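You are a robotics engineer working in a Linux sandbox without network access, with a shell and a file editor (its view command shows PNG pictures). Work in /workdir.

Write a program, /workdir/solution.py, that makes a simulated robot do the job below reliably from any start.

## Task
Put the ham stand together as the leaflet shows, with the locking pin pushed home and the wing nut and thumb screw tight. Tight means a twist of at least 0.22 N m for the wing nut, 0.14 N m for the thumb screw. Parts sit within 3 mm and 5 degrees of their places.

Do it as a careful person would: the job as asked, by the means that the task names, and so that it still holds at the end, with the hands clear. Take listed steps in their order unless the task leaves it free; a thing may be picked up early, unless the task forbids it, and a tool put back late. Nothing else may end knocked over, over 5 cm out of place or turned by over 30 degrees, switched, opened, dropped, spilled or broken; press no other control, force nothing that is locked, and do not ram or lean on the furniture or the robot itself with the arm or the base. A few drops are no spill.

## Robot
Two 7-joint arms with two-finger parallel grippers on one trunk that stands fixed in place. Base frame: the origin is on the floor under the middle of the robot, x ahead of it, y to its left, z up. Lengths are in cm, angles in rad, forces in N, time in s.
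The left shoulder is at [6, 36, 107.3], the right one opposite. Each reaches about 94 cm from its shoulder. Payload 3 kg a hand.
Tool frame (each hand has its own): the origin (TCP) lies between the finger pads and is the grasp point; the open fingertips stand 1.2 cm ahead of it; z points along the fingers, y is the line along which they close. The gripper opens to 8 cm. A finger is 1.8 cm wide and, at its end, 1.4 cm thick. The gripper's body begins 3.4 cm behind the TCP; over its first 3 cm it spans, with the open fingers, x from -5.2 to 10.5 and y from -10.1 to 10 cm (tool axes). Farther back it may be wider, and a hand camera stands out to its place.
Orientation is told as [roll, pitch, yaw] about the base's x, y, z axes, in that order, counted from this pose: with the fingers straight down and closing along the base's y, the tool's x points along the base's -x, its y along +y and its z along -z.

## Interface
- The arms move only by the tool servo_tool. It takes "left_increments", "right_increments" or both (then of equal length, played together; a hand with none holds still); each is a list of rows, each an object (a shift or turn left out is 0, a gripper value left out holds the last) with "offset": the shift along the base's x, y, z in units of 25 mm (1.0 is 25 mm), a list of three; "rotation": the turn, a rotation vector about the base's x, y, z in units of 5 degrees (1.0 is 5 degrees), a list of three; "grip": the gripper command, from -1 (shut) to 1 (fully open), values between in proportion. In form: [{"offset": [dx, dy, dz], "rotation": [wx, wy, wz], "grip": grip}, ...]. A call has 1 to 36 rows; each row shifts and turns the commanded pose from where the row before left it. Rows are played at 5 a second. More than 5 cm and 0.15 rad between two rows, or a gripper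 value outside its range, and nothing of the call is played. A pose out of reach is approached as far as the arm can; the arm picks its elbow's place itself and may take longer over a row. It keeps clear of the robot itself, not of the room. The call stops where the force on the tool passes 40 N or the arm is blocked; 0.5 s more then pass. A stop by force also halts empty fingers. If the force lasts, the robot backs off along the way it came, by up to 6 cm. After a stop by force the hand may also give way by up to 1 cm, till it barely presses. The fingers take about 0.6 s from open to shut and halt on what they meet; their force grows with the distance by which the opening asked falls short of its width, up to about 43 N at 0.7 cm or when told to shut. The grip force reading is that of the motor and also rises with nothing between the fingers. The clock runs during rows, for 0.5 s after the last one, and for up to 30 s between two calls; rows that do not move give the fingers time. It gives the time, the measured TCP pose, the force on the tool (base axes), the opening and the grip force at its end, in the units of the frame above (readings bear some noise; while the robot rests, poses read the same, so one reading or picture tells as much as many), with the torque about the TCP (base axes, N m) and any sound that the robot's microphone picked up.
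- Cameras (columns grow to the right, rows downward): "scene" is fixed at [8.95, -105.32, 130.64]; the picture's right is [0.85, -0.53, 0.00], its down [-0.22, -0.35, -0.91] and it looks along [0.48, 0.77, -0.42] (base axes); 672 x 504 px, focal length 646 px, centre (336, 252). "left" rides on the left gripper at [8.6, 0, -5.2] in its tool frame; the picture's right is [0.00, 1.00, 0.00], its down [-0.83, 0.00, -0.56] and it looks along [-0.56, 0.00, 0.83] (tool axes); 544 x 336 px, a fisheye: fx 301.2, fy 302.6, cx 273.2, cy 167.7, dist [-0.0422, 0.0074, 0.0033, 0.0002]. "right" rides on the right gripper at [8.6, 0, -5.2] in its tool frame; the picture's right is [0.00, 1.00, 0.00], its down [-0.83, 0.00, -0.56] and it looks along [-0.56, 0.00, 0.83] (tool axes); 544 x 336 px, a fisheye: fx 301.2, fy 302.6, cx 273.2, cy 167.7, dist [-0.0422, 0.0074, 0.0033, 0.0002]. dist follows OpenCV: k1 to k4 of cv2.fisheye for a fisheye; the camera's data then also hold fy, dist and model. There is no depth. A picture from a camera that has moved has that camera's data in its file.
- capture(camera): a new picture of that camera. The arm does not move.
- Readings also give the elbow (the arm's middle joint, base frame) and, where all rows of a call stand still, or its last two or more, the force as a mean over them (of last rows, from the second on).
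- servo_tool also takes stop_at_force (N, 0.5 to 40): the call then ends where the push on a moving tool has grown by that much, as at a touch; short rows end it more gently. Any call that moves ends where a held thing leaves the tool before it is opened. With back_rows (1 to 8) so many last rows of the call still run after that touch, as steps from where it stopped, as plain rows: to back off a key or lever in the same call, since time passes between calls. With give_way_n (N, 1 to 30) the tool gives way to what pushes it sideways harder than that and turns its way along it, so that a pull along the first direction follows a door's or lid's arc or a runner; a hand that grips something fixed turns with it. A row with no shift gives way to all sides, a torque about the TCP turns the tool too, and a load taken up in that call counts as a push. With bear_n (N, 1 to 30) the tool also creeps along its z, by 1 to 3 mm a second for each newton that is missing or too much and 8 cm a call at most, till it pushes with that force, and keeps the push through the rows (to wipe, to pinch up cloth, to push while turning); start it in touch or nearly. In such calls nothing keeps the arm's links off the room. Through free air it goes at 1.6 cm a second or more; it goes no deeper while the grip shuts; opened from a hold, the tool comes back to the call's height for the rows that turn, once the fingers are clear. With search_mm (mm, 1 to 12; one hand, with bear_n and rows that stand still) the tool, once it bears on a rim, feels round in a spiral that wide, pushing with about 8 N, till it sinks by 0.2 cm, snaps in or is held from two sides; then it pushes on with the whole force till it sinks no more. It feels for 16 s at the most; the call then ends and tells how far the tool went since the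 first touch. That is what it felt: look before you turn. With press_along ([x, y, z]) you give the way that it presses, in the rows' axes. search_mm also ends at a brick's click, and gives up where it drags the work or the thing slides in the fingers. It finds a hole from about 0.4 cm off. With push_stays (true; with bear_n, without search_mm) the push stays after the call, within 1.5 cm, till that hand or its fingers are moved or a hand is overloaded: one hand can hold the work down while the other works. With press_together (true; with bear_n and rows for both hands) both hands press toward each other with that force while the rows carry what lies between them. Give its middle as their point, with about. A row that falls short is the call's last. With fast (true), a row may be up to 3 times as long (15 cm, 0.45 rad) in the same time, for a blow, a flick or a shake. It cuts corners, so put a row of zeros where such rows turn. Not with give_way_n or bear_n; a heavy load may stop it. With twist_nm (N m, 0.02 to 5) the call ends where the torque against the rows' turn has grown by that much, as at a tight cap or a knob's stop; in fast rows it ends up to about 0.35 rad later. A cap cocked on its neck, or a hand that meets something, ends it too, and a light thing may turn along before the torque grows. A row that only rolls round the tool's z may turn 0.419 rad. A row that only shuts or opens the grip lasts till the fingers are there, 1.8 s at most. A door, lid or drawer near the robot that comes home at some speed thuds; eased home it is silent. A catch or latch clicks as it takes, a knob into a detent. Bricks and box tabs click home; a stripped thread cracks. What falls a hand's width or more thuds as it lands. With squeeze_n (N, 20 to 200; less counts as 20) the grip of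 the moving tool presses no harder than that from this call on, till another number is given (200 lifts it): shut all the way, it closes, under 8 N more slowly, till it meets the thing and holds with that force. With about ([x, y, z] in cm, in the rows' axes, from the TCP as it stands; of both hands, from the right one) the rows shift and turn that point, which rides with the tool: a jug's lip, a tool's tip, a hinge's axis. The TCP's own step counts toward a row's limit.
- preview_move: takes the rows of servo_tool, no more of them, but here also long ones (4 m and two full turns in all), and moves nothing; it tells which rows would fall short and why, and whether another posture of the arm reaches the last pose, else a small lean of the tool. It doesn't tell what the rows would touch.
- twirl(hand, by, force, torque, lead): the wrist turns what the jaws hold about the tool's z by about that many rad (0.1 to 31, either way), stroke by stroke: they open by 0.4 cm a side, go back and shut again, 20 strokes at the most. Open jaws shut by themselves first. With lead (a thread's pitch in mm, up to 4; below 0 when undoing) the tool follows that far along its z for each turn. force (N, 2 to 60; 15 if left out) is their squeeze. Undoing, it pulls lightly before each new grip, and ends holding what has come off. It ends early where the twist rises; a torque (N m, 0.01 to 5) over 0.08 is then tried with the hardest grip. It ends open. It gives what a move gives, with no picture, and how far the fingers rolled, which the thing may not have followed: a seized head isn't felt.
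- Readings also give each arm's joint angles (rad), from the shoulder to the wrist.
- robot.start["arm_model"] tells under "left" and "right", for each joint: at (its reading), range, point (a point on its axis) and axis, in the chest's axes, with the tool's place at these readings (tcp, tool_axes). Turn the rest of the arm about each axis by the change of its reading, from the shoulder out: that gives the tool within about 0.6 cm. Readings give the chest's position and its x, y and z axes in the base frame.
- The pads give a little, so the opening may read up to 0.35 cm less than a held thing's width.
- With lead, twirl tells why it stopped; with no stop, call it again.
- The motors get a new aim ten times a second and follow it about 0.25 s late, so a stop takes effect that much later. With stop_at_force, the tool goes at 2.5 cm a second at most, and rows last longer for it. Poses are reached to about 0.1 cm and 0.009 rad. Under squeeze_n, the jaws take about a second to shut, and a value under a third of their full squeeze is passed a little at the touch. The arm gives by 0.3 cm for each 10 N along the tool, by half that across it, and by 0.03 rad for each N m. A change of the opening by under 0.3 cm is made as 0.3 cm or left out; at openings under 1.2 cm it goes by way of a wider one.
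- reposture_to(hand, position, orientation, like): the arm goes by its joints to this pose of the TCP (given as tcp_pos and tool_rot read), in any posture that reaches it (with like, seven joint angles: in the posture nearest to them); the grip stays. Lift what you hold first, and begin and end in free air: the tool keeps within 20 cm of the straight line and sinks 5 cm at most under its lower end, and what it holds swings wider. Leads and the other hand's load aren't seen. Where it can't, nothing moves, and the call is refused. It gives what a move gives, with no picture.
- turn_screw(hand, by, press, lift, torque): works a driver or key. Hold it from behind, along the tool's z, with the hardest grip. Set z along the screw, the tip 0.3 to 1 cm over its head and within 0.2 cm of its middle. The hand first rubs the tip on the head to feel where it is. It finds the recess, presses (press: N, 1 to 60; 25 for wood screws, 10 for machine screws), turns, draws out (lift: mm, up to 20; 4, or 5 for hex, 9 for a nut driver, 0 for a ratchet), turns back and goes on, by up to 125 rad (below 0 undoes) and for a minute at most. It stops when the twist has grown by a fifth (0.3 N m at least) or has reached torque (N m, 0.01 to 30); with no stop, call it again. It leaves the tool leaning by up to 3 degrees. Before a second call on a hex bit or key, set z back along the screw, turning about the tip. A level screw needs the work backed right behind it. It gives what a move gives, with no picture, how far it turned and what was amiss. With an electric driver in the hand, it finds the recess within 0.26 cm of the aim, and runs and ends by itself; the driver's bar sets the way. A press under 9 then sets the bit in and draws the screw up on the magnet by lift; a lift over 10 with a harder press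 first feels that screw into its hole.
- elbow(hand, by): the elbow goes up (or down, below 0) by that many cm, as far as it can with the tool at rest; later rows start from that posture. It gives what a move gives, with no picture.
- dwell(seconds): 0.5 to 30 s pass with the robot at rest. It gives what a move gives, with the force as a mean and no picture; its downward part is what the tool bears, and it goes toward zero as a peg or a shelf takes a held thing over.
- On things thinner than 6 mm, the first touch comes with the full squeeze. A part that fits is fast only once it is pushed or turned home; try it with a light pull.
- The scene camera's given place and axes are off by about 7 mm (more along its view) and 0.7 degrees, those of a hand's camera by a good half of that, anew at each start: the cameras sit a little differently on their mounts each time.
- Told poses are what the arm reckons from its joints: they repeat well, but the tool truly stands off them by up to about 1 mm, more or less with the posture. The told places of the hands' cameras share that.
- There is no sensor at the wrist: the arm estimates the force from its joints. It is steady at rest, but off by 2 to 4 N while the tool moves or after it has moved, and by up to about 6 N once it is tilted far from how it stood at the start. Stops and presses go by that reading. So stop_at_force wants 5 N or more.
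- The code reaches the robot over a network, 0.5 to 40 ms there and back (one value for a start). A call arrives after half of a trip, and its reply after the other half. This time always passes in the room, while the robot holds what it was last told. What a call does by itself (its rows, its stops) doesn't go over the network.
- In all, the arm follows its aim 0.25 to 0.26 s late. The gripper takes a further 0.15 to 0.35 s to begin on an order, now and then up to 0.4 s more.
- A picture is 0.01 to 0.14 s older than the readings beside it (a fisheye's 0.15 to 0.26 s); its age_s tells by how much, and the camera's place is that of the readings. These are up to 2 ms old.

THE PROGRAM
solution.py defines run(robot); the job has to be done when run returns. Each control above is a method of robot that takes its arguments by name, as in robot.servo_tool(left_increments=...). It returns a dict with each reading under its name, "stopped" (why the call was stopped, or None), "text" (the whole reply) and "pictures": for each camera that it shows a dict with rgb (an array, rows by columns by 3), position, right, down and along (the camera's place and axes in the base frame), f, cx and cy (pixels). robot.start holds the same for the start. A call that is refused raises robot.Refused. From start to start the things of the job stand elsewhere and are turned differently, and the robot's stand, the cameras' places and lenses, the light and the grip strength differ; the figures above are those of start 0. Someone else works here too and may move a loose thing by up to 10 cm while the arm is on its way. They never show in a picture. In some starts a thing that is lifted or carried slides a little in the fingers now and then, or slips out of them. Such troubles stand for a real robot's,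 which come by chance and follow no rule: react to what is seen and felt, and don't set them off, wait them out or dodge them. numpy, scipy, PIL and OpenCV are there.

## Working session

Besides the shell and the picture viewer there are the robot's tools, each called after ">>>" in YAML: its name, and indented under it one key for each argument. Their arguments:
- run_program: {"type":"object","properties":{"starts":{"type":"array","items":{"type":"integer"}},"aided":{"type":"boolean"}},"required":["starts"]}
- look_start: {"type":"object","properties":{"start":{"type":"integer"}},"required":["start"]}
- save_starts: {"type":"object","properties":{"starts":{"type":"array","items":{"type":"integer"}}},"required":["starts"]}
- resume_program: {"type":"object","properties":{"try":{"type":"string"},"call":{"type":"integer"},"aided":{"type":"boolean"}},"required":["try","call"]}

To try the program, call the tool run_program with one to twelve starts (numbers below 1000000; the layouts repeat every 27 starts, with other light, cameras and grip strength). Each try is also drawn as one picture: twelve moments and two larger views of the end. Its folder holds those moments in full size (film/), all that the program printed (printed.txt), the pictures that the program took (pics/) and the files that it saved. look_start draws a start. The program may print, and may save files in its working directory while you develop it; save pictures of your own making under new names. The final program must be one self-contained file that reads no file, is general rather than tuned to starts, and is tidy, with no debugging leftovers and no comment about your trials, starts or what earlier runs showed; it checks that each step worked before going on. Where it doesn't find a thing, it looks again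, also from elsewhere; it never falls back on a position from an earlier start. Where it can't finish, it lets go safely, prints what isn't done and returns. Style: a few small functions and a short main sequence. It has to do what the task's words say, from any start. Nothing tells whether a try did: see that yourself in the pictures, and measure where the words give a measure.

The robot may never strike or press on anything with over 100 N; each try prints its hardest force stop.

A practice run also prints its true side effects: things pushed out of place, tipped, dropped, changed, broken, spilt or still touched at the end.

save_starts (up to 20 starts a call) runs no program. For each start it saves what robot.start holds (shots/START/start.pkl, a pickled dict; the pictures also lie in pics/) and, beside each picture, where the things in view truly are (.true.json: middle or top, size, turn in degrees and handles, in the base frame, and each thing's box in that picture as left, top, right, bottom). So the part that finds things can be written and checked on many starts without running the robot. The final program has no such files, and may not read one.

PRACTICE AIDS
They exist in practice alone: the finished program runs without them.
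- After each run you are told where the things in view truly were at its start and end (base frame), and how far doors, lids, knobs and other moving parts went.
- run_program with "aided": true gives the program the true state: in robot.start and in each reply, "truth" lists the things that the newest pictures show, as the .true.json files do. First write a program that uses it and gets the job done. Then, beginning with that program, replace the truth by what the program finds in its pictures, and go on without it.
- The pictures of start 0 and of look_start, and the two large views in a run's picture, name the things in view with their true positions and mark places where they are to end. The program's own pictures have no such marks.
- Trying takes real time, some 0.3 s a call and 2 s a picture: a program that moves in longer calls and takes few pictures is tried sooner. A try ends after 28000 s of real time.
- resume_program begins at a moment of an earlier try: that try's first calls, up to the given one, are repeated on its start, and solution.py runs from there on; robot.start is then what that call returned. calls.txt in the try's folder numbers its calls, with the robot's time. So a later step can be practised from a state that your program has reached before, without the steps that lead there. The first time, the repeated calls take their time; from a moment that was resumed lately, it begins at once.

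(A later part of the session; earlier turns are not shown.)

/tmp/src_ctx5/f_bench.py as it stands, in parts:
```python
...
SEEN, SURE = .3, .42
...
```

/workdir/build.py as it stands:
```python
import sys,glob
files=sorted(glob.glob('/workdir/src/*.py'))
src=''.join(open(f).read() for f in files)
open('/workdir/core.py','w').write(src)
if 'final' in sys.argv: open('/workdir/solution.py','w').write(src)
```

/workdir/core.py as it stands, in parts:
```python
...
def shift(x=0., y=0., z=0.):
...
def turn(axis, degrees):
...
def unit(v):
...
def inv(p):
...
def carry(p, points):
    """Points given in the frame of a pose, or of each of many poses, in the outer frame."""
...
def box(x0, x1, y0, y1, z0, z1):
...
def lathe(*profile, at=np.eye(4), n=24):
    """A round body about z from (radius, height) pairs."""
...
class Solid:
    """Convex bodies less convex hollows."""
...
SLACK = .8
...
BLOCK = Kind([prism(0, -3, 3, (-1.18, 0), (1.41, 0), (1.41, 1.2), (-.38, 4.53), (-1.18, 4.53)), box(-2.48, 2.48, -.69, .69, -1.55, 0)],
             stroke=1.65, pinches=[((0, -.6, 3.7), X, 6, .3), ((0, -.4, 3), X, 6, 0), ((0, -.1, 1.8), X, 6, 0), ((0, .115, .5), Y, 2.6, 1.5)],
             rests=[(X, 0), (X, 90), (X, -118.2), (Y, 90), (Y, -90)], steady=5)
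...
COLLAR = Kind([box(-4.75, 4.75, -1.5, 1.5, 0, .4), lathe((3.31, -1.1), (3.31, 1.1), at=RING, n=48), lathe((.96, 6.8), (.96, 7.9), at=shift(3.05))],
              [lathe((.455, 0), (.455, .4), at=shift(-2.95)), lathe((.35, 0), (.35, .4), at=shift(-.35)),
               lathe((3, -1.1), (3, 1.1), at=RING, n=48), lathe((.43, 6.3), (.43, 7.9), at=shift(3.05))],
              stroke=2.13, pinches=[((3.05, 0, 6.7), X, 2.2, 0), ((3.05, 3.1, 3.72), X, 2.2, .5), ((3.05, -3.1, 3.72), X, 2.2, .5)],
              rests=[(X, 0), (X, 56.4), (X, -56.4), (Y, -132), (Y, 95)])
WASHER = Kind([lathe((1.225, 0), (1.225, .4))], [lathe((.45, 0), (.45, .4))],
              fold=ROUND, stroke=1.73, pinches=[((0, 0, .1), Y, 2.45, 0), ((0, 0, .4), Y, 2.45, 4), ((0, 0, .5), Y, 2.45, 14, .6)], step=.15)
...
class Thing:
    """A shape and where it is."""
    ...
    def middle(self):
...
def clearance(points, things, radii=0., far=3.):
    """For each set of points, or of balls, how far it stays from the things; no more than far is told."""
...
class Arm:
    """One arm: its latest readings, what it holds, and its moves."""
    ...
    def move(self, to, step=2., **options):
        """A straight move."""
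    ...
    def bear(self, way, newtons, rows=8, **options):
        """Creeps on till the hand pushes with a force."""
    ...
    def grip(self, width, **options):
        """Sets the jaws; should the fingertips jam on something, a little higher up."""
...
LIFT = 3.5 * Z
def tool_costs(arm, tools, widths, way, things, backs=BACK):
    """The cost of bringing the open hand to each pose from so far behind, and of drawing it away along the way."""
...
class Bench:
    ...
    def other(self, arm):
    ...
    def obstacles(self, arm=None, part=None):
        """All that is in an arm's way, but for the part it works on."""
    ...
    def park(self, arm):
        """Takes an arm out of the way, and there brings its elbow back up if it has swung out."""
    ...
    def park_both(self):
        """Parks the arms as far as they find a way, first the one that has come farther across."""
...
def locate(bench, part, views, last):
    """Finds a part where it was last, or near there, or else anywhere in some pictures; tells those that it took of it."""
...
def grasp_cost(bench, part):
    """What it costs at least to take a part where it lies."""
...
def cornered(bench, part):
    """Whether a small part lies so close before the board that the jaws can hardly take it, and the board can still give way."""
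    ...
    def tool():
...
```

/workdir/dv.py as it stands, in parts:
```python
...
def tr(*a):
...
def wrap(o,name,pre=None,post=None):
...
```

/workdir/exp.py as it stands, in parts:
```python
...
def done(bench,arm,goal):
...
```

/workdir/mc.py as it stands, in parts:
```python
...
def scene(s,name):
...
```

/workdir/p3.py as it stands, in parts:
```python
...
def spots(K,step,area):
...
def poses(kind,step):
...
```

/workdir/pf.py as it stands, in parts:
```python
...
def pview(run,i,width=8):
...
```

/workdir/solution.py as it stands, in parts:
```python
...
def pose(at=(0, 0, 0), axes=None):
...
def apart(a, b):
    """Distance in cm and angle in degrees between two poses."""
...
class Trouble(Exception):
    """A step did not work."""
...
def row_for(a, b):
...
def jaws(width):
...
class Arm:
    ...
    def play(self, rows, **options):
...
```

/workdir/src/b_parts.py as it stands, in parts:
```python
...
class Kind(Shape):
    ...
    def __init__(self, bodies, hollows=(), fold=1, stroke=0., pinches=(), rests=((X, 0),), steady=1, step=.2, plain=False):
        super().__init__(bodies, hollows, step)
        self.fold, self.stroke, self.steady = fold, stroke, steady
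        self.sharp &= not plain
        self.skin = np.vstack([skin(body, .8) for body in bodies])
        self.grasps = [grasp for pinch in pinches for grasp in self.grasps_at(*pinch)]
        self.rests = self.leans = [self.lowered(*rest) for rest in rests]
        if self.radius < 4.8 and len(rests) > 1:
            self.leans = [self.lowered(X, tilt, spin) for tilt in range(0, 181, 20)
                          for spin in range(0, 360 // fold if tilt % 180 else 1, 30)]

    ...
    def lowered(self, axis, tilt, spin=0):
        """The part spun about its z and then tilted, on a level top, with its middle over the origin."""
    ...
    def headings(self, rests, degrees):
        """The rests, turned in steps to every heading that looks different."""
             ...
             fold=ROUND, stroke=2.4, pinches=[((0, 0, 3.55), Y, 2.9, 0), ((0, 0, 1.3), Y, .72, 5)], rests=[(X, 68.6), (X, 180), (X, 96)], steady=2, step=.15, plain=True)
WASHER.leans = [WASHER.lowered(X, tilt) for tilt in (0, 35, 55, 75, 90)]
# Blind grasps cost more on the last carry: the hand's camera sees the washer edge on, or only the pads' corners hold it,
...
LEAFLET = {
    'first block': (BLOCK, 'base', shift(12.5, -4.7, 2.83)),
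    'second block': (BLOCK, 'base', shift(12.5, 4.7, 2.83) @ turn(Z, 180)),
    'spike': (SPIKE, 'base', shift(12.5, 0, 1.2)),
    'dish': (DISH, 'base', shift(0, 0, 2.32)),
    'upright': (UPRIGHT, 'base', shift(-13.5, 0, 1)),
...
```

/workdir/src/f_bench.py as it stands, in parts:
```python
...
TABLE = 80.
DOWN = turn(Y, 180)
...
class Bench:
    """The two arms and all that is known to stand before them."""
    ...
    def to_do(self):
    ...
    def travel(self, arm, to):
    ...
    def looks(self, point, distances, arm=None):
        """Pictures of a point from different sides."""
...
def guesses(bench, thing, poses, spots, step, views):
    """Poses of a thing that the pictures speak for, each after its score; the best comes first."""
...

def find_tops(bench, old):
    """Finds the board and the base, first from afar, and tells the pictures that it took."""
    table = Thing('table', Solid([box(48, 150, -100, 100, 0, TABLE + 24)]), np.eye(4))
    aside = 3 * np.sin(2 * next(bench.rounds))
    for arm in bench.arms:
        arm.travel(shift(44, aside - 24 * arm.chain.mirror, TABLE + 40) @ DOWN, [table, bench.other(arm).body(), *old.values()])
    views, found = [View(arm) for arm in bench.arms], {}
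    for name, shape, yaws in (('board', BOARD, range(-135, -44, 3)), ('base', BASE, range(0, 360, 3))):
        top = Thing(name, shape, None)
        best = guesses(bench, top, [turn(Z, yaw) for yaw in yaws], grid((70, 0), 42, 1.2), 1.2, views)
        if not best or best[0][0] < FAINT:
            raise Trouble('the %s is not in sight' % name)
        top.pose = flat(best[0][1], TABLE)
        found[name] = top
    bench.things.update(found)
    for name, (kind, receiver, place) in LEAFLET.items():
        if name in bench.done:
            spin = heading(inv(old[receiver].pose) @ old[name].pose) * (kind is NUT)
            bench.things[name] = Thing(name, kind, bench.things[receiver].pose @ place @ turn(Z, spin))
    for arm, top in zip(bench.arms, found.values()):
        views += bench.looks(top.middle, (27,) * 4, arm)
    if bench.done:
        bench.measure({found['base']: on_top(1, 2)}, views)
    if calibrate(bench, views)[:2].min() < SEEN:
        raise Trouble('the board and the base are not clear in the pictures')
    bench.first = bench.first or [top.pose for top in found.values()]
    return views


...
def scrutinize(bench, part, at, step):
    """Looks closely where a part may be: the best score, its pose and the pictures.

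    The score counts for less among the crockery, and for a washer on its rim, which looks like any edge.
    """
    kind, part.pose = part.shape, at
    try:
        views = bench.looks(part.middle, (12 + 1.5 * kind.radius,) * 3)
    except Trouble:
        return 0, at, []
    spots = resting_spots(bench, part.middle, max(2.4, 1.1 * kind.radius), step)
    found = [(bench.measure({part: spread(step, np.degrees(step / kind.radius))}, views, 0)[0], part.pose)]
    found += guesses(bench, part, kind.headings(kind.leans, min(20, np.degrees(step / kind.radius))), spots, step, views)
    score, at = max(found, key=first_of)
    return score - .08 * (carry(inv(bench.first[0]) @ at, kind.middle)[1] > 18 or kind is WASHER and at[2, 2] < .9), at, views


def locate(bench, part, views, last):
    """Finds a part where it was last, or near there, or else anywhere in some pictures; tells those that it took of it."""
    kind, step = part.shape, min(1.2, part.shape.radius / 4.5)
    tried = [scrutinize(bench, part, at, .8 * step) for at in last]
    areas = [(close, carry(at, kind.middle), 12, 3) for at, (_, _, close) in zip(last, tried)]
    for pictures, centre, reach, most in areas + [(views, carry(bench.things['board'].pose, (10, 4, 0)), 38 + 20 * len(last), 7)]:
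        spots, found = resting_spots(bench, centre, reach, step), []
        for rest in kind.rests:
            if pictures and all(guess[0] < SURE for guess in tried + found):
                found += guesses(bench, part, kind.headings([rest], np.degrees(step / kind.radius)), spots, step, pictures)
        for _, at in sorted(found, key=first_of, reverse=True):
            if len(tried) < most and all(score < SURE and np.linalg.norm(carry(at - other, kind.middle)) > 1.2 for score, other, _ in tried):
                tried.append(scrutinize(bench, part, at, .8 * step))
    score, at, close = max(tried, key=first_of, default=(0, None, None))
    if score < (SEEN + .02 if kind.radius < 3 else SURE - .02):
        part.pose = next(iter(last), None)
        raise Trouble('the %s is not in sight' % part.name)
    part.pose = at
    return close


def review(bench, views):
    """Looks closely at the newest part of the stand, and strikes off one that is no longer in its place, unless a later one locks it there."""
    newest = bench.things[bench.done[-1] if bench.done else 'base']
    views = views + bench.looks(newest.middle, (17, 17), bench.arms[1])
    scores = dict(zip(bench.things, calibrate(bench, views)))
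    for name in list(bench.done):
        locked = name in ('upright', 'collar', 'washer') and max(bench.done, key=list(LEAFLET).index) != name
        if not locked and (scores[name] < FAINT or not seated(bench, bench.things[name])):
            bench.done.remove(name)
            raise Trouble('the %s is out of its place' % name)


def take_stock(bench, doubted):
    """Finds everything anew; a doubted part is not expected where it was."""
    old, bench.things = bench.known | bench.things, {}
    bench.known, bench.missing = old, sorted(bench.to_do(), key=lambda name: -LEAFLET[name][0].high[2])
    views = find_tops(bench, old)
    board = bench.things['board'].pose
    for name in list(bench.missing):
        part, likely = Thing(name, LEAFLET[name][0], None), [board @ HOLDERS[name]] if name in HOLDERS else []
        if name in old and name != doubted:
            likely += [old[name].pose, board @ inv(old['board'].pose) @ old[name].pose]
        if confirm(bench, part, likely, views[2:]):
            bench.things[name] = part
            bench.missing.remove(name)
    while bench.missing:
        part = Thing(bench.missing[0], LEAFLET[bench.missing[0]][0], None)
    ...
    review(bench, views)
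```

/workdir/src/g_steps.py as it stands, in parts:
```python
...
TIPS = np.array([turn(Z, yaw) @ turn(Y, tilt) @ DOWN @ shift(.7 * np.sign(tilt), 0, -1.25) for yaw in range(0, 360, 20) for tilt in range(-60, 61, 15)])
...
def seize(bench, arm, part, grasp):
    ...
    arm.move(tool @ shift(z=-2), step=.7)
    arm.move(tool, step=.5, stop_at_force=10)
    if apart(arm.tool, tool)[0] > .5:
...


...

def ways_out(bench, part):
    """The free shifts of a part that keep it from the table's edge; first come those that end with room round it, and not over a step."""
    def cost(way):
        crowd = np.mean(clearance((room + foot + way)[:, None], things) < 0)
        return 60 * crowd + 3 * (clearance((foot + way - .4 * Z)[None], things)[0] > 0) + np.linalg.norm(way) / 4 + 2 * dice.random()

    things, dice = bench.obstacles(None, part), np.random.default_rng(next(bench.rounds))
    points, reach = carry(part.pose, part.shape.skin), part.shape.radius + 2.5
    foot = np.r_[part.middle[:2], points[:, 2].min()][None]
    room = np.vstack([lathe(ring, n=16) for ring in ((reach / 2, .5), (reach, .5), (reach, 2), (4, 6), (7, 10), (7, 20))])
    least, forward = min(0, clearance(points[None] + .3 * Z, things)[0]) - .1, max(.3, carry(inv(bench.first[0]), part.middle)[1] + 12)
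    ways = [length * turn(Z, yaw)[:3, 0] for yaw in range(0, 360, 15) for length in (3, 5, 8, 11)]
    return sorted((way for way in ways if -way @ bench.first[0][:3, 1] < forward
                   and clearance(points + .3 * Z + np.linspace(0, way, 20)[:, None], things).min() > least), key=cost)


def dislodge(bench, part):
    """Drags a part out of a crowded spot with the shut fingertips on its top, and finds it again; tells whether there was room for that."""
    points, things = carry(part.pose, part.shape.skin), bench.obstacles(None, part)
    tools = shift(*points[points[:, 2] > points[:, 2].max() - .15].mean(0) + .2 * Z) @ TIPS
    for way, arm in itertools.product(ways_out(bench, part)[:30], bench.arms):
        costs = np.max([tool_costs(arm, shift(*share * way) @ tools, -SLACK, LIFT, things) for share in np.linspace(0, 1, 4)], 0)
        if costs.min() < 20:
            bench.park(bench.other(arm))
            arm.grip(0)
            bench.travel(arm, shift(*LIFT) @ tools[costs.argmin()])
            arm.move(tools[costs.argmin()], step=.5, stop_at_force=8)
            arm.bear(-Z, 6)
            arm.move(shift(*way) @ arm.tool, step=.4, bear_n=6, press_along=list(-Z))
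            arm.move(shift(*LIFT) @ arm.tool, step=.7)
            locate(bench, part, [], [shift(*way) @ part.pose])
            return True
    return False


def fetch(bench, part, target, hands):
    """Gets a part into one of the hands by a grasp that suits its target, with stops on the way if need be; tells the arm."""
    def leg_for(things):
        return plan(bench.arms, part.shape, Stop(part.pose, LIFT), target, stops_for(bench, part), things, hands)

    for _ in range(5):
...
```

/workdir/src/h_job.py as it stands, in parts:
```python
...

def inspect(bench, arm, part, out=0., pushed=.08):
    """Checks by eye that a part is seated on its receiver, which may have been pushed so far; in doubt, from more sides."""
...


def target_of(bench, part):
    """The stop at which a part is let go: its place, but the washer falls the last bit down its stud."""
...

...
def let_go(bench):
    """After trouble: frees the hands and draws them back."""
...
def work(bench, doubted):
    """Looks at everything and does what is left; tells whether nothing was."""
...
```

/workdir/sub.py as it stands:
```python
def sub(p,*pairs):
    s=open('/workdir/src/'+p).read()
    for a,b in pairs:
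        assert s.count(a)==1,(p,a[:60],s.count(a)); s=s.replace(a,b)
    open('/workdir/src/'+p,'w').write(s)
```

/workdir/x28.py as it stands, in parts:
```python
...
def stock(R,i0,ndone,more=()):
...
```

View /tmp/a.png

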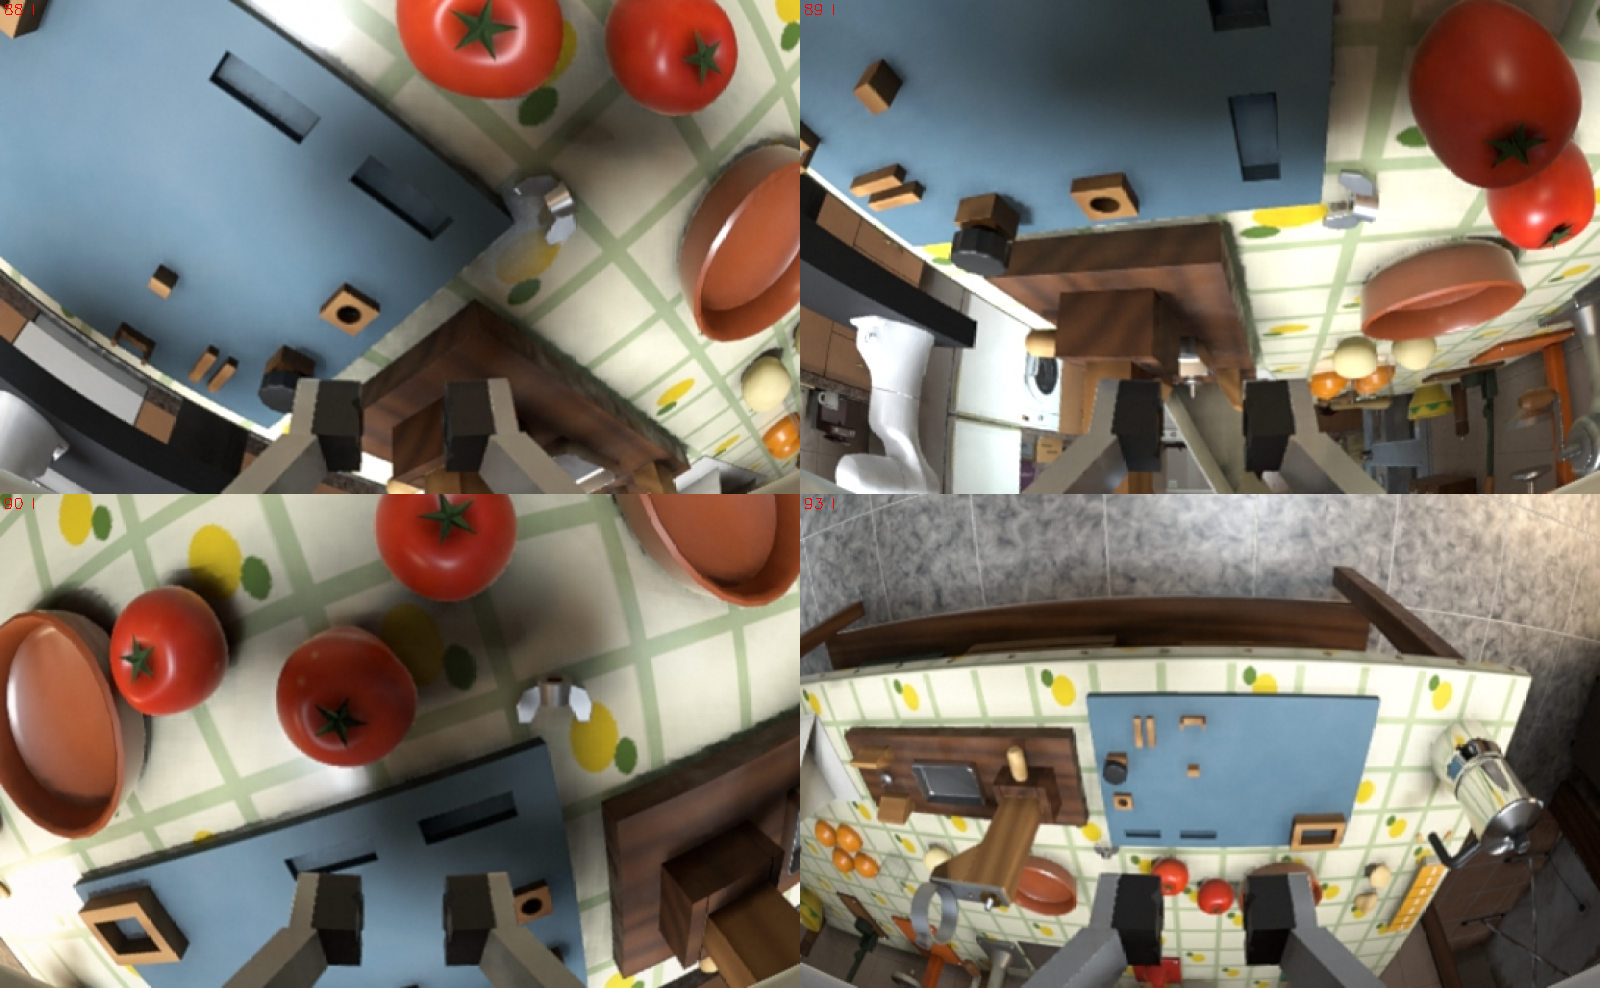

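```bash
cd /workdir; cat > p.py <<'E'
from sub import sub
sub('b_parts.py',
("""        self.rests = self.leans = [self.lowered(*rest) for rest in rests]
""","""        self.rests, self.leans = [self.lowered(*rest) for rest in rests], []
"""),
("for tilt in (0, 35, 55, 75, 90)]","for tilt in (35, 55, 75, 90)]"))
sub('f_bench.py',
("""def find_tops(bench, old):
    \"\"\"Finds the board and the base, first from afar, and tells the pictures that it took.\"\"\"
    table = Thing('table', Solid([box(48, 150, -100, 100, 0, TABLE + 24)]), np.eye(4))
    aside = 3 * np.sin(2 * next(bench.rounds))
    for arm in bench.arms:
        arm.travel(shift(44, aside - 24 * arm.chain.mirror, TABLE + 40) @ DOWN,""",
"""def find_tops(bench, old, wander):
    \"\"\"Finds the board and the base, first from afar, and tells the pictures that it took; the closer ones aim so far aside.\"\"\"
    table = Thing('table', Solid([box(48, 150, -100, 100, 0, TABLE + 24)]), np.eye(4))
    aside = turn(Z, 137 * next(bench.rounds))[:3, 0]
    for arm in bench.arms:
        arm.travel(shift(44, 3 * aside[1] - 24 * arm.chain.mirror, TABLE + 40) @ DOWN,"""),
("bench.looks(top.middle, (27,) * 4, arm)","bench.looks(top.middle + wander * aside, (27,) * 4, arm)"),
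("""    found += guesses(bench, part, kind.headings(kind.leans, min(20, np.degrees(step / kind.radius))), spots, step, views)
""","""    for rests in filter(None, (kind.rests, kind.leans)):
        found += guesses(bench, part, kind.headings(rests, min(20, np.degrees(step / kind.radius))), spots, step, views)
"""),
("""        for _, at in sorted(found, key=first_of, reverse=True):
            if len(tried) < most and all(score < SURE and np.linalg.norm(carry(at - other, kind.middle)) > 1.2 for score, other, _ in tried):
                tried.append(scrutinize(bench, part, at, .8 * step))
""","""        for guess, at in sorted(found, key=first_of, reverse=True):
            new = all(guess > score + .03 or np.linalg.norm(carry(at - other, kind.middle)) > 1.2 for score, other, _ in tried)
            if new and len(tried) < most and all(score < SURE for score, _, _ in tried):
                tried.append(scrutinize(bench, part, at, .8 * step))
"""),
("""    old, bench.things = bench.known | bench.things, {}
    bench.known, bench.missing = old, sorted(bench.to_do(), key=lambda name: -LEAFLET[name][0].high[2])
    views = find_tops(bench, old)
""","""    old, bench.things, wander = bench.known | bench.things, {}, 8 * bool(bench.missing)
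    bench.known, bench.missing = old, sorted(bench.to_do(), key=lambda name: -LEAFLET[name][0].high[2])
    views = find_tops(bench, old, wander)
"""),
("""Finds everything anew; a doubted part is not expected where it was.""","""Finds everything anew, from elsewhere if a part was missed last time; a doubted part is not expected where it was."""),
)
E
python p.py; python build.py; cat > mc3.py <<'E'
"offline: graspable share of a small part at given spots.  mc3.py PART"
from mc import *
def share(b,part,spots,step=30):
    k=part.shape; others=[t for t in b.things.values() if t is not part]; out=[]
    for rest in k.rests:
        n=g=0
        for p in spots:
            for at in k.headings([rest],step):
                part.pose=b.first[0]@shift(*p)@at
                if clearance(carry(part.pose,k.skin)[None]+.08*Z,others)[0]<=0: continue
                n+=1; g+=grasp_cost(b,part)<30
        out.append('%d/%d'%(g,n))
    return ' '.join(out)
if __name__=='__main__':
    name=[n for n in LEAFLET if n[:3]==sys.argv[1]][0]
    for s in map(int,sys.argv[2:]):
        b=scene(s,name); part=b.things[name]; print(s,b.first[0][:2,3].round(),flush=True)
        for p in ((18.6,14.3,0),(8,14.5,0),(9,6,1.4),(20.5,3,0)): print('  ',p,share(b,part,[p]),flush=True)
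E
time OMP_NUM_THREADS=1 python mc3.py win 21 0
```

```text
21 [72. 27.]
   (18.6, 14.3, 0) 0/12 0/6 0/11 0/11
   (8, 14.5, 0) 2/10 3/6 4/10 3/10
   (9, 6, 1.4) 12/12 6/6 12/12 12/12
   (20.5, 3, 0) 0/0 0/0 0/0 0/0
0 [66. 27.]
   (18.6, 14.3, 0) 2/12 2/6 0/11 0/11
   (8, 14.5, 0) 4/10 3/6 4/10 4/10
   (9, 6, 1.4) 12/12 6/6 12/12 12/12
   (20.5, 3, 0) 0/0 0/0 0/0 0/0
real	0m27.714s
user	0m27.521s
sys	0m0.108s
```

```bash
cd /workdir; cat > p.py <<'E'
from sub import sub
import re
s=open('src/g_steps.py').read()
a=s.index('def ways_out('); b=s.index('def fetch(')
new='''def ways_out(bench, part):
    """The free shifts of a part that keep it from the table's edge; first come those that end with room round it, near and not over a step."""
    def cost(way):
        crowd = np.mean(clearance((room + foot + way)[:, None], things) < 0)
        far = min(np.linalg.norm((foot + way - arm.chain.points[0])[0, :2]) for arm in bench.arms)
        drop = clearance((foot + way - .4 * Z)[None], things)[0] > 0
        return 60 * crowd + max(0, far - 74) + 3 * drop + np.linalg.norm(way) / 4 + 2 * dice.random()

    things, dice = bench.obstacles(None, part), np.random.default_rng(next(bench.rounds))
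    points, reach = carry(part.pose, part.shape.skin), part.shape.radius + 2.5
    foot = np.r_[part.middle[:2], points[:, 2].min()][None]
    room = np.vstack([lathe(ring, n=16) for ring in ((reach / 2, .5), (reach, .5), (reach, 2), (4, 6), (7, 10), (7, 20))])
    least, forward = min(0, clearance(points[None] + .3 * Z, things)[0]) - .1, max(.3, carry(inv(bench.first[0]), part.middle)[1] + 12)
    ways = [length * turn(Z, yaw)[:3, 0] for yaw in range(0, 360, 15) for length in (1.5, 3, 5, 8, 11)]
    return sorted((way for way in ways if -way @ bench.first[0][:3, 1] < forward
                   and clearance(points + .3 * Z + np.linspace(0, way, 20)[:, None], things).min() > least), key=cost)


def strokes(bench, part):
    """Ways for the shut fingertips to move a part: where they begin, their shift, and whether they drag it by its top or push it."""
    points, ways = carry(part.pose, part.shape.skin), ways_out(bench, part)
    low, high = points[:, 2].min(), points[:, 2].max()
    for way in ways if high - low > .6 else ():
        ahead = unit(way)
        behind = np.r_[part.middle[:2], low + .3] + ahead * (((points - part.middle) @ ahead).min() - 2.2)
        yield behind, way + 1.2 * ahead, False
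    for way in ways:
        yield points[points[:, 2] > high - .15].mean(0) + .2 * Z, way, True


def dislodge(bench, part):
    """Moves a part out of a crowded spot with the shut fingertips, and finds it again; tells whether there was room for that."""
    things = bench.obstacles(None, part)
    for (start, way, drag), arm in itertools.product(strokes(bench, part), bench.arms):
        tools = shift(*start) @ TIPS
        costs = tool_costs(arm, tools, -SLACK, LIFT, things + [part] * (not drag))
        for share in (1, .5, .25, .75):
            costs[costs < 20] = np.maximum(costs[costs < 20], tool_costs(arm, shift(*share * way) @ tools[costs < 20], -SLACK, LIFT, things))
        if costs.min() < 20:
            bench.park(bench.other(arm))
            arm.grip(0)
            bench.travel(arm, shift(*LIFT) @ tools[costs.argmin()])
            arm.move(tools[costs.argmin()], step=.5, stop_at_force=8)
            if drag:
                arm.bear(-Z, 6)
            arm.move(shift(*way) @ arm.tool, step=.4, **dict(bear_n=6, press_along=list(-Z)) if drag else dict(stop_at_force=6))
            arm.move(shift(*LIFT - .4 * unit(way)) @ arm.tool, step=.7)
            locate(bench, part, [], [shift(*way - 1.2 * unit(way) * (not drag)) @ part.pose])
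            return True
    return False


'''
open('src/g_steps.py','w').write(s[:a]+new+s[b:])
E
python p.py; python build.py; cat > mc2.py <<'E'
"offline: do drags and pushes make dropped parts graspable?  mc2.py PARTS LAYOUTS"
from mc import *
import re
_f=Arm.follow
def follow(arm,poses,**k):
    if k.get('bear_n') or k.get('stop_at_force')==6: CUR['drag']='bear_n' in k; w=(poses[-1]-arm.tool)[:3,3]; CUR['way']=w-1.2*unit(w)*(not CUR['drag']); CUR['tilt']=np.degrees(np.arccos(-arm.tool[2,2].clip(-1,1)))
    return _f(arm,poses,**k)
Arm.follow=follow
core.locate=lambda*a:0
def ok(b,part): return grasp_cost(b,part)<30
def fall(b,part):
    others=[t for t in b.things.values() if t is not part]; P=carry(part.pose,part.shape.skin); c=np.r_[part.middle[:2],P[:,2].min()]
    d=0
    while c[2]-d>80.05 and clearance((c-(d+.1)*Z)[None,None],others)[0]>0: d+=.05
    for _ in range(30):
        if clearance((P-(d-.1)*Z)[None],others)[0]>0: break
        P=P+.1*unit(CUR['way']); part.pose=shift(*.1*unit(CUR['way']))@part.pose
    part.pose=shift(z=-d)@part.pose; return d
def spin(b,part,rng):
    others=[t for t in b.things.values() if t is not part]; m=part.middle
    for _ in range(5):
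        at=shift(*m)@turn(Z,rng.normal()*35)@shift(*-m)@part.pose
        if clearance(carry(at,part.shape.skin)[None]+.1*Z,others)[0]>0: part.pose=at; return
def free(b,part,rng,n=4):
    t=''
    for k in range(n):
        try:
            if not dislodge(b,part): return t+' NONE'
        except Trouble as e: return t+' '+str(e)[-14:]
        if not CUR['drag'] or part.shape in (WASHER,COLLAR): part.pose=shift(*CUR['way'])@part.pose
        d=fall(b,part); spin(b,part,rng); t+=' %s%s%s'%('PD'[CUR['drag']],(b.first[0][:3,:3].T@CUR['way'])[:2].round().astype(int),'v'*bool(d>.6))
        if ok(b,part): return t+' ok'
    return t
if __name__=='__main__':
  for name in [n for n in LEAFLET if n[:3] in sys.argv[1]]:
    out=[];t0=time.time()
    for s in map(int,sys.argv[2:]):
        b=scene(s,name); part=b.things[name]; home=part.pose; rng=np.random.default_rng(s)
        for i in range(15):
            part.pose=home; part.pose,h=drop(b,part,rng)
            if ok(b,part): continue
            t='%d/%d h%.0f%s%s'%(s,i,h,carry(inv(b.first[0]),part.middle)[:2].round().astype(int),'C'*cornered(b,part))
            out.append(re.sub(r'\[ +','[',t+free(b,part,np.random.default_rng(i)))); b.park_both()
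    print(name,'%.0fs'%(time.time()-t0),sum(o.endswith('ok') for o in out),'of',len(out),' | '.join(out),flush=True)
E
(OMP_NUM_THREADS=1 timeout 550 python mc2.py win 21 0 5 13 2 > /tmp/o1 2>&1 &  OMP_NUM_THREADS=1 timeout 550 python mc2.py thu 21 0 5 13 2 > /tmp/o2 2>&1; wait); cat /tmp/o1 /tmp/o2
```

```text
Traceback (most recent call last):
  File "/workdir/mc2.py", line 42, in <module>
    t='%d/%d h%.0f%s%s'%(s,i,h,carry(inv(b.first[0]),part.middle)[:2].round().astype(int),'C'*cornered(b,part))
                                                                                          ~~~^~~~~~~~~~~~~~~~~
TypeError: can't multiply sequence by non-int of type 'numpy.bool'
Traceback (most recent call last):
  File "/workdir/mc2.py", line 42, in <module>
    t='%d/%d h%.0f%s%s'%(s,i,h,carry(inv(b.first[0]),part.middle)[:2].round().astype(int),'C'*cornered(b,part))
                                                                                          ~~~^~~~~~~~~~~~~~~~~
TypeError: can't multiply sequence by non-int of type 'numpy.bool'
```

```bash
cd /workdir; sed -i "s/'C'\*cornered(b,part)/'C'*bool(cornered(b,part))/" mc2.py mc.py; (OMP_NUM_THREADS=1 timeout 550 python mc2.py win 21 0 5 13 2 > /tmp/o1 2>&1 &  OMP_NUM_THREADS=1 timeout 550 python mc2.py thu 21 0 5 13 2 > /tmp/o2 2>&1; wait); cat /tmp/o1 /tmp/o2
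```

```text
wing nut 137s 10 of 19 21/0 h0[22 10] D[-2  0] D[-3 -1] D[-1  0] D[-2  0] | 21/6 h0[-1 22] P[8 -2] P[3 -2] ok | 21/7 h0[-5 18] P[11 -3] ok | 21/13 h3[25 -5] D[-5 -1] D[-5 -1] D[-5 -1] D[-5 -1] | 0/7 h1[17 -1] P[1 -1]v NONE | 0/11 h3[21  2] P[0 1] P[-1  0] ok | 5/1 h3[24  3] P[-1 -1] P[0 1] P[1 1] P[0 -1] | 5/3 h1[16  1] P[1 0] ok | 5/11 h1[11 -4] P[-3  2] ok | 13/0 h0[20 -11] P[1 1] P[-1  1] P[0 1] D[1 -3] | 13/1 h0[20  4] D[0 5] D[0 5] D[0 5] D[0 5] | 13/5 h3[22  4] P[0 1] P[1 1] P[-1  0] P[0 1] ok | 13/7 h3[21  3] P[1 3] ok | 13/10 h3[25  7] P[-1 -1] P[1 0] P[3 0] P[1 0] | 2/2 h3[48 -14] P[-5  0] P[-3  1] ok | 2/5 h2[41 -10] P[1 0] D[0 2] D[0 8] D[0 1] | 2/9 h3[31 -12] P[1 5] ok | 2/13 h2[40 -8] P[1 1] D[0 -1] P[1 0] D[-2  2] | 2/14 h3[23 -10] D[-4  3] ok
thumb screw 163s 5 of 13 21/3 h3[22  3] P[0 -1] P[0 -1] ok | 21/4 h3[32 -2] P[0 1] NONE | 21/6 h3[25 -5] D[-5 -1] D[-11   3] D[-5 -1] D[-5 -1] | 0/0 h3[21 -4] P[-1  3] ok | 0/2 h3[30  3] P[1 1] P[1 -1] P[-1  0] P[3 1] ok | 0/6 h3[33  0] P[0 -1] NONE | 0/8 h0[23  6] D[-1  3] D[1 3] D[0 3] D[0 3] | 5/0 h2[38 -2] P[-1  0] NONE | 5/1 h3[35 -3] NONE | 5/5 h3[31  2] D[4 2] D[4 2] D[4 2] D[4 2] | 13/2 h3[28 -5] D[4 -3] D[4 -3] ok | 13/5 h3[30 -7] P[4 2] P[0 1] P[-1  1] D[2 3] | 13/12 h3[33 -2] P[1 1] ok
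```

```bash
cd /workdir; cat > p.py <<'E'
from sub import sub
s=open('src/h_job.py').read()
a=s.index('def inspect('); b=s.index('def target_of(')
insp=s[a:b]
open('src/h_job.py','w').write(s[:a]+s[b:])
sub('f_bench.py',
("def review(bench, views):",insp+"def review(bench, views):"),
("""            bench.done.remove(name)
            raise Trouble('the %s is out of its place' % name)
""","""            bench.done.remove(name)
            inspect(bench, bench.arms[1], bench.things[name])
            bench.done = sorted(bench.done + [name], key=list(LEAFLET).index)
"""))
E
python p.py; python build.py; cat sol_dev.py; cat smoke.py; cat > sol_stress.py <<'E'
import sys; sys.path.insert(0,'/workdir')
from dv import *
SMALL=('washer','wing nut','thumb screw')
class Enough(Exception): pass
S=dict(armed=False,drops=collections.Counter(),fails=0,last=None)
def truth(n):
    w={'first block':'block','second block':'block','wing nut':'wing','thumb screw':'thumb'}.get(n,n); b=CUR['bench']
    return [(carry(inv(b.first[0]),np.array(t['centre'])).round(1).tolist()) for t in CUR['robot'].truth.values() if w in t['name']]
_hover,_follow=core.hover,Arm.follow
def hover(bench,arm,stop,receiver,over):
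    n=arm.held.name
    if S['last']==n: tr('RESULT',n,'recovered after',S['fails']); S['last']=None
    S['armed']=stop.final and S['drops'][n]<S['quota'][n]
    if stop.final and n in SMALL and not S['armed']: raise Enough()
    try: return _hover(bench,arm,stop,receiver,over)
    finally: S['armed']=False
def follow(arm,poses,**k):
    if not(S['armed'] and arm.held): return _follow(arm,poses,**k)
    S['armed']=False; n=arm.held.name; cut=min(len(poses),1+int(S['rng'].uniform(0,1.12)*len(poses)))
    if cut>30: _follow(arm,poses[:cut-30],**k); poses=poses[cut-30:]; cut=30
    P=[arm.tool]+list(poses[:cut+2]); rows=[row_for(a,b) for a,b in zip(P,P[1:])]; rows[cut-1].update(jaws(arm.width+1.5))
    part=arm.held; at=P[cut]@arm.hold; arm.held=None; arm.play(rows+[{},{}]); part.pose=arm.tool@arm.hold; arm.grip(0)
    S['drops'][n]+=1; S['fails']=0; S['last']=n; tr('RESULT',n,'dropped at',carry(inv(CUR['bench'].first[0]),carry(at,part.shape.middle)).round(1))
    raise Trouble('the %s has slipped out'%n)
core.hover,Arm.follow=hover,follow
def stocked(r,x,b,d):
    n=S['last']
    if n in b.things: t=b.things[n]; tr('RESULT',n,'found',carry(inv(b.first[0]),t.middle).round(1),'tilt %.0f'%np.degrees(np.arccos(t.pose[2,2].clip(-1,1))),'true',truth(n),'cost %.0f'%grasp_cost(b,t))
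wrap(core,'take_stock',None,stocked)
wrap(core,'dislodge',lambda b,p:p.middle,lambda r,x,b,p:tr('RESULT',p.name,'dislodge',r,(b.first[0][:3,:3].T@(p.middle-x)).round(1),'true',truth(p.name),'cost %.0f'%grasp_cost(b,p)))
wrap(core,'shove_board',lambda b:tr('RESULT shove'))
_move=Arm.move
def move(arm,to,step=2.,**k):
    r=_move(arm,to,step,**k)
    if sys._getframe(1).f_code.co_name=='dislodge' and step==.4: tr('RESULT stroke','drag' if 'bear_n' in k else 'push',arm.side,'tilt %.0f'%np.degrees(np.arccos(-arm.tool[2,2].clip(-1,1))),'left %.1f'%apart(arm.tool,to)[0],'stopped'*bool(r))
    return r
Arm.move=move
@go
def run(robot):
    S['rng']=rng=np.random.default_rng(int(1e3*abs(robot.start['left_tcp_pos'][0]+robot.start['right_tcp_pos'][1]))); S['quota']={n:2 if n in SMALL else int(rng.random()<.3) for n in LEAFLET}
    bench,doubted=Bench(robot),None
    while bench.to_do() and time.time()-T0<4500:
        try:
            work(bench,doubted); doubted=None
        except (Trouble,robot.Refused) as e:
            tr('RESULT Trouble:',e); doubted=next(iter(bench.to_do()),None); S['fails']+=1; core.let_go(bench)
            if S['fails']>3:
                tr('RESULT',doubted,'FAILED',truth(doubted)); S['fails']=0; S['last']=None
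                if doubted not in SMALL: break
                del LEAFLET[doubted]; bench.missing=[]; doubted=None
        except Enough:
            n=bench.to_do()[0]; S['fails']=0
            if len(bench.to_do())==1: break
            core.let_go(bench); del LEAFLET[n]
    bench.park_both()
E
cp sol_stress.py solution.py; OMP_NUM_THREADS=1 timeout 500 python smoke.py 0 2>&1 | tail -20
```

```text
import sys; sys.path.insert(0,'/workdir')
from dv import *
core.ATTEMPTS=4
@go
def run(robot): core.run(robot)
"offline smoke test of solution.py through the dv wrapper: smoke.py START"
import sys,os; sys.path.insert(0,'/workdir')
s=int(sys.argv[1]); os.makedirs('/tmp/w_start%d'%s,exist_ok=True); os.chdir('/tmp/w_start%d'%s)
from fake import *
import warnings; warnings.simplefilter('ignore')
core.rough_fit=lambda*a:0
_s=core.seize
def seize(b,arm,p,g): arm.robot.r.want=g.width; _s(b,arm,p,g)
core.seize=seize
_f=Fake.servo_tool
def servo(s,**k):
    if k.get('bear_n') and 'bench' in CUR:
        for a in CUR['bench'].arms:
            if a.held and a.side+'_increments' in k and a.held.name in('pin','wing nut','thumb screw'):
                d=offset(CUR['bench'],a.held)[0]-dict(p=0,w=.9,t=.8)[a.held.name[0]]
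                for _ in range(4): _f(s,**{a.side+'_increments':[dict(offset=list(np.array(k['press_along'])*d/10))]})
    return _f(s,**k)
Fake.servo_tool=servo
import dv
Arm.twist=lambda a,n:float(n==2)
core.take_stock=lambda b,*a:b.things or (seed(b,s%27),b.fences())
exec(open('/workdir/solution.py').read()); run(Fake(s%27))
453 clock 0 real 108
```

```bash
cd /workdir; grep RESULT /tmp/w_start0/trace.txt | cut -c1-130; tail -3 /tmp/w_start0/trace.txt | cut -c1-150; python - <<'E'
import os; os.environ['OMP_NUM_THREADS']='1'
from x28 import *
import core
R='048_start377'; b,V=stock(R,31,1); k=BLOCK; P=Thing('second block',k,None); step=min(1.2,k.radius/4.5)
C=[pview(R,i) for i in (41,42,43)]
b.looks=lambda *a:C
t=time.time()
for c in ((73,-.6,81.4),(74.5,0,81.4),(72,1,81.4)):
    s,at,_=scrutinize(b,P,shift(*c)@k.rests[0],.8*step); print(round(s,2),carry(at,k.middle).round(1),at[2,:3].round(2),round(time.time()-t))
E
```

```text
  15    0    2 RESULT first block dropped at [52.1 -4.9  9.2]
  15    0    2 RESULT Trouble: the first block has slipped out
  19    0    2 RESULT first block found [53.2 -6.1  7.5] tilt 0 true [] cost 0
  31    0    4 RESULT first block recovered after 1
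 187    0   18 RESULT pin dropped at [ 21.3 -13.1  10.3]
 187    0   18 RESULT Trouble: the pin has slipped out
 190    0   18 RESULT pin found [ 25.1 -12.8   7.5] tilt 90 true [] cost 0
 202    0   19 RESULT pin recovered after 1
 282    0   27 RESULT washer dropped at [12.2 -7.6 15.1]
 282    0   27 RESULT Trouble: the washer has slipped out
 286    0   29 RESULT washer found [13.  -7.5 16.7] tilt 1 true [] cost 0
 299    0   31 RESULT washer recovered after 1
 301    0   32 RESULT washer dropped at [18.3 -5.8 22.3]
 301    0   32 RESULT Trouble: the washer has slipped out
 305    0   33 RESULT washer found [19.9 -5.2 23.4] tilt 3 true [] cost 0
 317    0   36 RESULT washer recovered after 1
 346    0   49 RESULT wing nut dropped at [6.4 5.  5.8]
 346    0   49 RESULT Trouble: the wing nut has slipped out
 349    0   50 RESULT wing nut found [4.3 4.  6.7] tilt 118 true [] cost 0
 361    0   63 RESULT wing nut recovered after 1
 361    0   64 RESULT Trouble: the left arm finds no free way
 391    0   82 RESULT wing nut dropped at [26.5 -3.6 25.5]
 391    0   82 RESULT Trouble: the wing nut has slipped out
 394    0   83 RESULT wing nut found [26.5 -3.6 25.5] tilt 0 true [] cost 0
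 406    0   92 RESULT wing nut recovered after 1
 437    0   95 RESULT thumb screw dropped at [25.   2.3 36.2]
 437    0   95 RESULT Trouble: the thumb screw has slipped out
 439    0   96 RESULT thumb screw found [26.5  1.6 38.7] tilt 0 true [] cost 0
 451    0   97 RESULT thumb screw recovered after 1
 453    0   97 RESULT thumb screw dropped at [32.1 -2.8 32.3]
 453    0   97 RESULT Trouble: the thumb screw has slipped out
 453    0   99 RESULT thumb screw found [32.5 -3.2 32.2] tilt 0 true [] cost 0
 453    0  100 RESULT Trouble: the left arm finds no free way
 453    0  102 RESULT thumb screw found [32.5 -3.2 32.2] tilt 0 true [] cost 0
 453    0  103 RESULT Trouble: the left arm finds no free way
 453    0  105 RESULT thumb screw found [32.5 -3.2 32.2] tilt 0 true [] cost 0
 453    0  106 RESULT Trouble: the left arm finds no free way
 453    0  107 RESULT thumb screw FAILED []
 453    0  106 == snap 453 trouble
 453    0  107 RESULT thumb screw FAILED []
 453    0  108 clock 0 real 108
0.49 [73.1 -0.5 82.6] [-0.    1.    0.01] 9
0.49 [73.1 -0.5 82.6] [-0.    1.    0.01] 17
0.49 [73.1 -0.5 82.6] [-0.    1.    0.01] 25
```

>>> run_program:
  starts: [1042,1043,1046,1033]
  aided: true

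```text
start 1042: the program ran to its end; ended at 3351 s after 1392 calls; force stops 1, the hardest at 42 N; side effects: none; picture: runs/050_start1042/film.png
truly, at the start (base frame, cm): ham stand base middle [72.3, -22.9, 83.5], turned -90.0 degrees; upright arm middle [80.0, 27.1, 92.4], turned -90.0 degrees; locking pin middle [65.7, 12.0, 83.2], turned -90.0 degrees; cradle block middle [81.4, 12.5, 83.6], turned -90.0 degrees; cradle block middle [81.4, 4.5, 83.6], turned -90.0 degrees; steel spike middle [74.5, 2.5, 82.9], turned -90.0 degrees; drip dish middle [63.7, 27.5, 82.4], turned -90.0 degrees; hoof collar middle [72.0, 21.5, 85.3], turned -90.0 degrees; brass washer middle [63.5, 6.2, 82.4], turned -90.0 degrees; wing nut middle [65.4, 18.5, 82.1], turned -113.0 degrees; thumb screw middle [68.0, 2.5, 82.5], turned -90.0 degrees; coffee pot middle [69.0, 48.0, 90.0], turned -40.0 degrees; ham stand parts board middle [71.5, 17.0, 81.7], turned -90.0 degrees; ball of churro dough middle [90.8, -34.7, 82.2], turned 180.0 degrees
truly, at the end (base frame, cm): ham stand base middle [72.6, -22.7, 83.5], turned -89.0 degrees; upright arm middle [72.4, -11.5, 92.0], turned -89.0 degrees; locking pin middle [69.9, -9.2, 85.2], turned -89.0 degrees; cradle block middle [77.4, -35.1, 84.3], turned 91.0 degrees; cradle block middle [68.2, -35.2, 84.3], turned -89.0 degrees; steel spike middle [72.7, -35.2, 83.5], turned 148.0 degrees; drip dish middle [72.6, -22.7, 83.3], turned -90.0 degrees; hoof collar middle [72.4, -11.5, 104.9], turned -89.0 degrees; brass washer middle [70.2, 6.0, 81.6], turned 21.0 degrees; wing nut middle [60.7, 2.9, 82.5], turned 90.0 degrees; thumb screw middle [81.5, 13.1, 81.9], turned 125.0 degrees; coffee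 pot middle [69.0, 48.0, 90.0], turned -40.0 degrees
truly, parts that move: churro maker crank turns from 0 (shut) to 360 (open) degrees: 0 at the start, 0 to 0 on the way, 0 at the end
1392 clock 3351 real 4580

start 1043: the program ran to its end; ended at 1577 s after 706 calls; force stops 0; side effects: none; picture: runs/050_start1043/film.png
truly, at the start (base frame, cm): ham stand base middle [69.1, -13.9, 83.5], turned -92.0 degrees; upright arm middle [80.0, 37.1, 92.4], turned -90.0 degrees; locking pin middle [65.6, 22.0, 83.2], turned -90.0 degrees; cradle block middle [81.4, 22.5, 83.6], turned -90.0 degrees; cradle block middle [81.4, 14.5, 83.6], turned -90.0 degrees; steel spike middle [58.1, 11.3, 82.3], turned 123.0 degrees; drip dish middle [63.7, 37.5, 82.4], turned -90.0 degrees; hoof collar middle [72.0, 31.5, 85.3], turned -90.0 degrees; brass washer middle [63.5, 16.2, 82.4], turned -90.0 degrees; wing nut middle [75.6, 15.5, 82.1], turned 172.0 degrees; thumb screw middle [68.0, 12.5, 82.5], turned -90.0 degrees; ham stand parts board middle [71.5, 27.0, 81.7], turned -90.0 degrees; coffee pot middle [69.0, 58.0, 90.0], turned -40.0 degrees
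truly, at the end (base frame, cm): ham stand base middle [69.1, -13.9, 83.5], turned -92.0 degrees; upright arm middle [80.0, 37.2, 92.4], turned -90.0 degrees; locking pin middle [65.7, 22.0, 83.2], turned -90.0 degrees; cradle block middle [73.3, -26.5, 84.3], turned 88.0 degrees; cradle block middle [64.1, -26.3, 84.3], turned -91.0 degrees; steel spike middle [68.6, -26.4, 83.5], turned -32.0 degrees; drip dish middle [63.8, 37.7, 82.4], turned -89.0 degrees; hoof collar middle [72.0, 31.6, 85.3], turned -90.0 degrees; brass washer middle [63.5, 16.3, 82.4], turned -90.0 degrees; wing nut middle [75.4, 15.2, 82.2], turned 171.0 degrees; thumb screw middle [68.0, 12.5, 82.5], turned -90.0 degrees; coffee pot middle [69.0, 58.0, 90.0], turned -40.0 degrees
706 clock 1576 real 1974

start 1046: the program ran to its end; ended at 2584 s after 1037 calls; force stops 0; side effects: ham screw is still touched; picture: runs/050_start1046/film.png
truly, at the start (base frame, cm): ham stand base middle [63.6, -33.5, 83.5], turned -81.0 degrees; upright arm middle [75.0, 17.1, 92.4], turned -90.0 degrees; locking pin middle [60.7, 2.0, 83.2], turned -90.0 degrees; cradle block middle [76.4, 2.5, 83.6], turned -90.0 degrees; cradle block middle [76.4, -5.5, 83.6], turned -90.0 degrees; steel spike middle [69.5, -7.5, 82.9], turned -90.0 degrees; drip dish middle [54.7, 12.4, 82.4], turned 103.0 degrees; hoof collar middle [67.4, 16.4, 85.3], turned -82.0 degrees; brass washer middle [58.5, -3.8, 82.4], turned -90.0 degrees; wing nut middle [71.0, 2.4, 82.1], turned 158.0 degrees; thumb screw middle [63.0, -7.5, 82.5], turned -90.0 degrees; coffee pot middle [64.0, 38.0, 90.0], turned -40.0 degrees; ham stand parts board middle [66.5, 7.0, 81.7], turned -90.0 degrees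; vitamin tablet middle [80.0, 39.0, 80.3], turned -155.0 degrees; clay dish on the table middle [90.0, 16.0, 81.8], turned 180.0 degrees; piece of stale bread middle [87.5, 33.2, 81.5], turned -146.0 degrees
truly, at the end (base frame, cm): ham stand base middle [63.7, -33.5, 83.5], turned -81.0 degrees; upright arm middle [62.0, -22.5, 92.0], turned -81.0 degrees; locking pin middle [59.1, -20.6, 85.2], turned -81.0 degrees; cradle block middle [70.1, -45.2, 84.3], turned 99.0 degrees; cradle block middle [61.0, -46.6, 84.3], turned -81.0 degrees; steel spike middle [65.5, -45.9, 83.5], turned 38.0 degrees; drip dish middle [63.8, -33.6, 83.3], turned -81.0 degrees; hoof collar middle [61.9, -22.5, 104.9], turned -81.0 degrees; brass washer middle [56.7, -11.0, 81.1], turned -166.0 degrees; wing nut middle [73.5, -19.3, 80.8], turned 114.0 degrees; thumb screw middle [36.1, -51.9, 114.2], turned 141.0 degrees; coffee pot middle [64.0, 38.0, 90.0], turned -40.0 degrees
1037 clock 2584 real 4277

start 1033: the program ran to its end; ended at 1137 s after 416 calls; force stops 0; side effects: ham cheek1 on the floor; picture: runs/050_start1033/film.png
truly, at the start (base frame, cm): ham stand base middle [70.4, -34.4, 83.5], turned -98.0 degrees; upright arm middle [80.0, 17.1, 92.4], turned -90.0 degrees; locking pin middle [65.6, 2.0, 83.2], turned -90.0 degrees; cradle block middle [81.4, 2.5, 83.6], turned -90.0 degrees; cradle block middle [81.4, -5.5, 83.6], turned -90.0 degrees; steel spike middle [74.5, -7.5, 82.9], turned -90.0 degrees; drip dish middle [63.7, 17.5, 82.4], turned -90.0 degrees; hoof collar middle [72.0, 11.5, 85.3], turned -90.0 degrees; brass washer middle [63.5, -3.8, 82.4], turned -90.0 degrees; wing nut middle [80.8, 10.1, 82.1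], turned 172.0 degrees; thumb screw middle [68.0, -7.5, 82.5], turned -90.0 degrees; ham stand parts board middle [71.5, 7.0, 81.7], turned -90.0 degrees; coffee pot middle [69.0, 38.0, 90.0], turned -40.0 degrees
truly, at the end (base frame, cm): ham stand base middle [70.4, -34.4, 83.5], turned -98.0 degrees; upright arm middle [80.0, 17.1, 92.4], turned -90.0 degrees; locking pin middle [65.6, 2.0, 83.2], turned -90.0 degrees; cradle block middle [81.4, 2.6, 83.6], turned -90.0 degrees; cradle block middle [2.9, -47.4, 1.1], turned -2.0 degrees; steel spike middle [74.5, -7.5, 82.9], turned -90.0 degrees; drip dish middle [63.7, 17.5, 82.4], turned -90.0 degrees; hoof collar middle [72.0, 11.5, 85.3], turned -90.0 degrees; brass washer middle [63.5, -3.7, 82.4], turned -90.0 degrees; wing nut middle [80.8, 10.1, 82.1], turned 172.0 degrees; thumb screw middle [68.0, -7.5, 82.5], turned -90.0 degrees; coffee pot middle [69.0, 38.0, 90.0], turned -40.0 degrees
truly, parts that move: churro maker crank turns from 0 (shut) to 360 (open) degrees: 0 at the start, 0 to 0 on the way, 0 at the end; monday lid of the morning pill box turns from 0 (shut) to 110 (open) degrees: -0 at the start, -0 to -0 on the way, -0 at the end; tuesday lid of the morning pill box turns from 0 (shut) to 110 (open) degrees: -0 at the start, -0 to -0 on the way, -0 at the end
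416 clock 1137 real 1547
```

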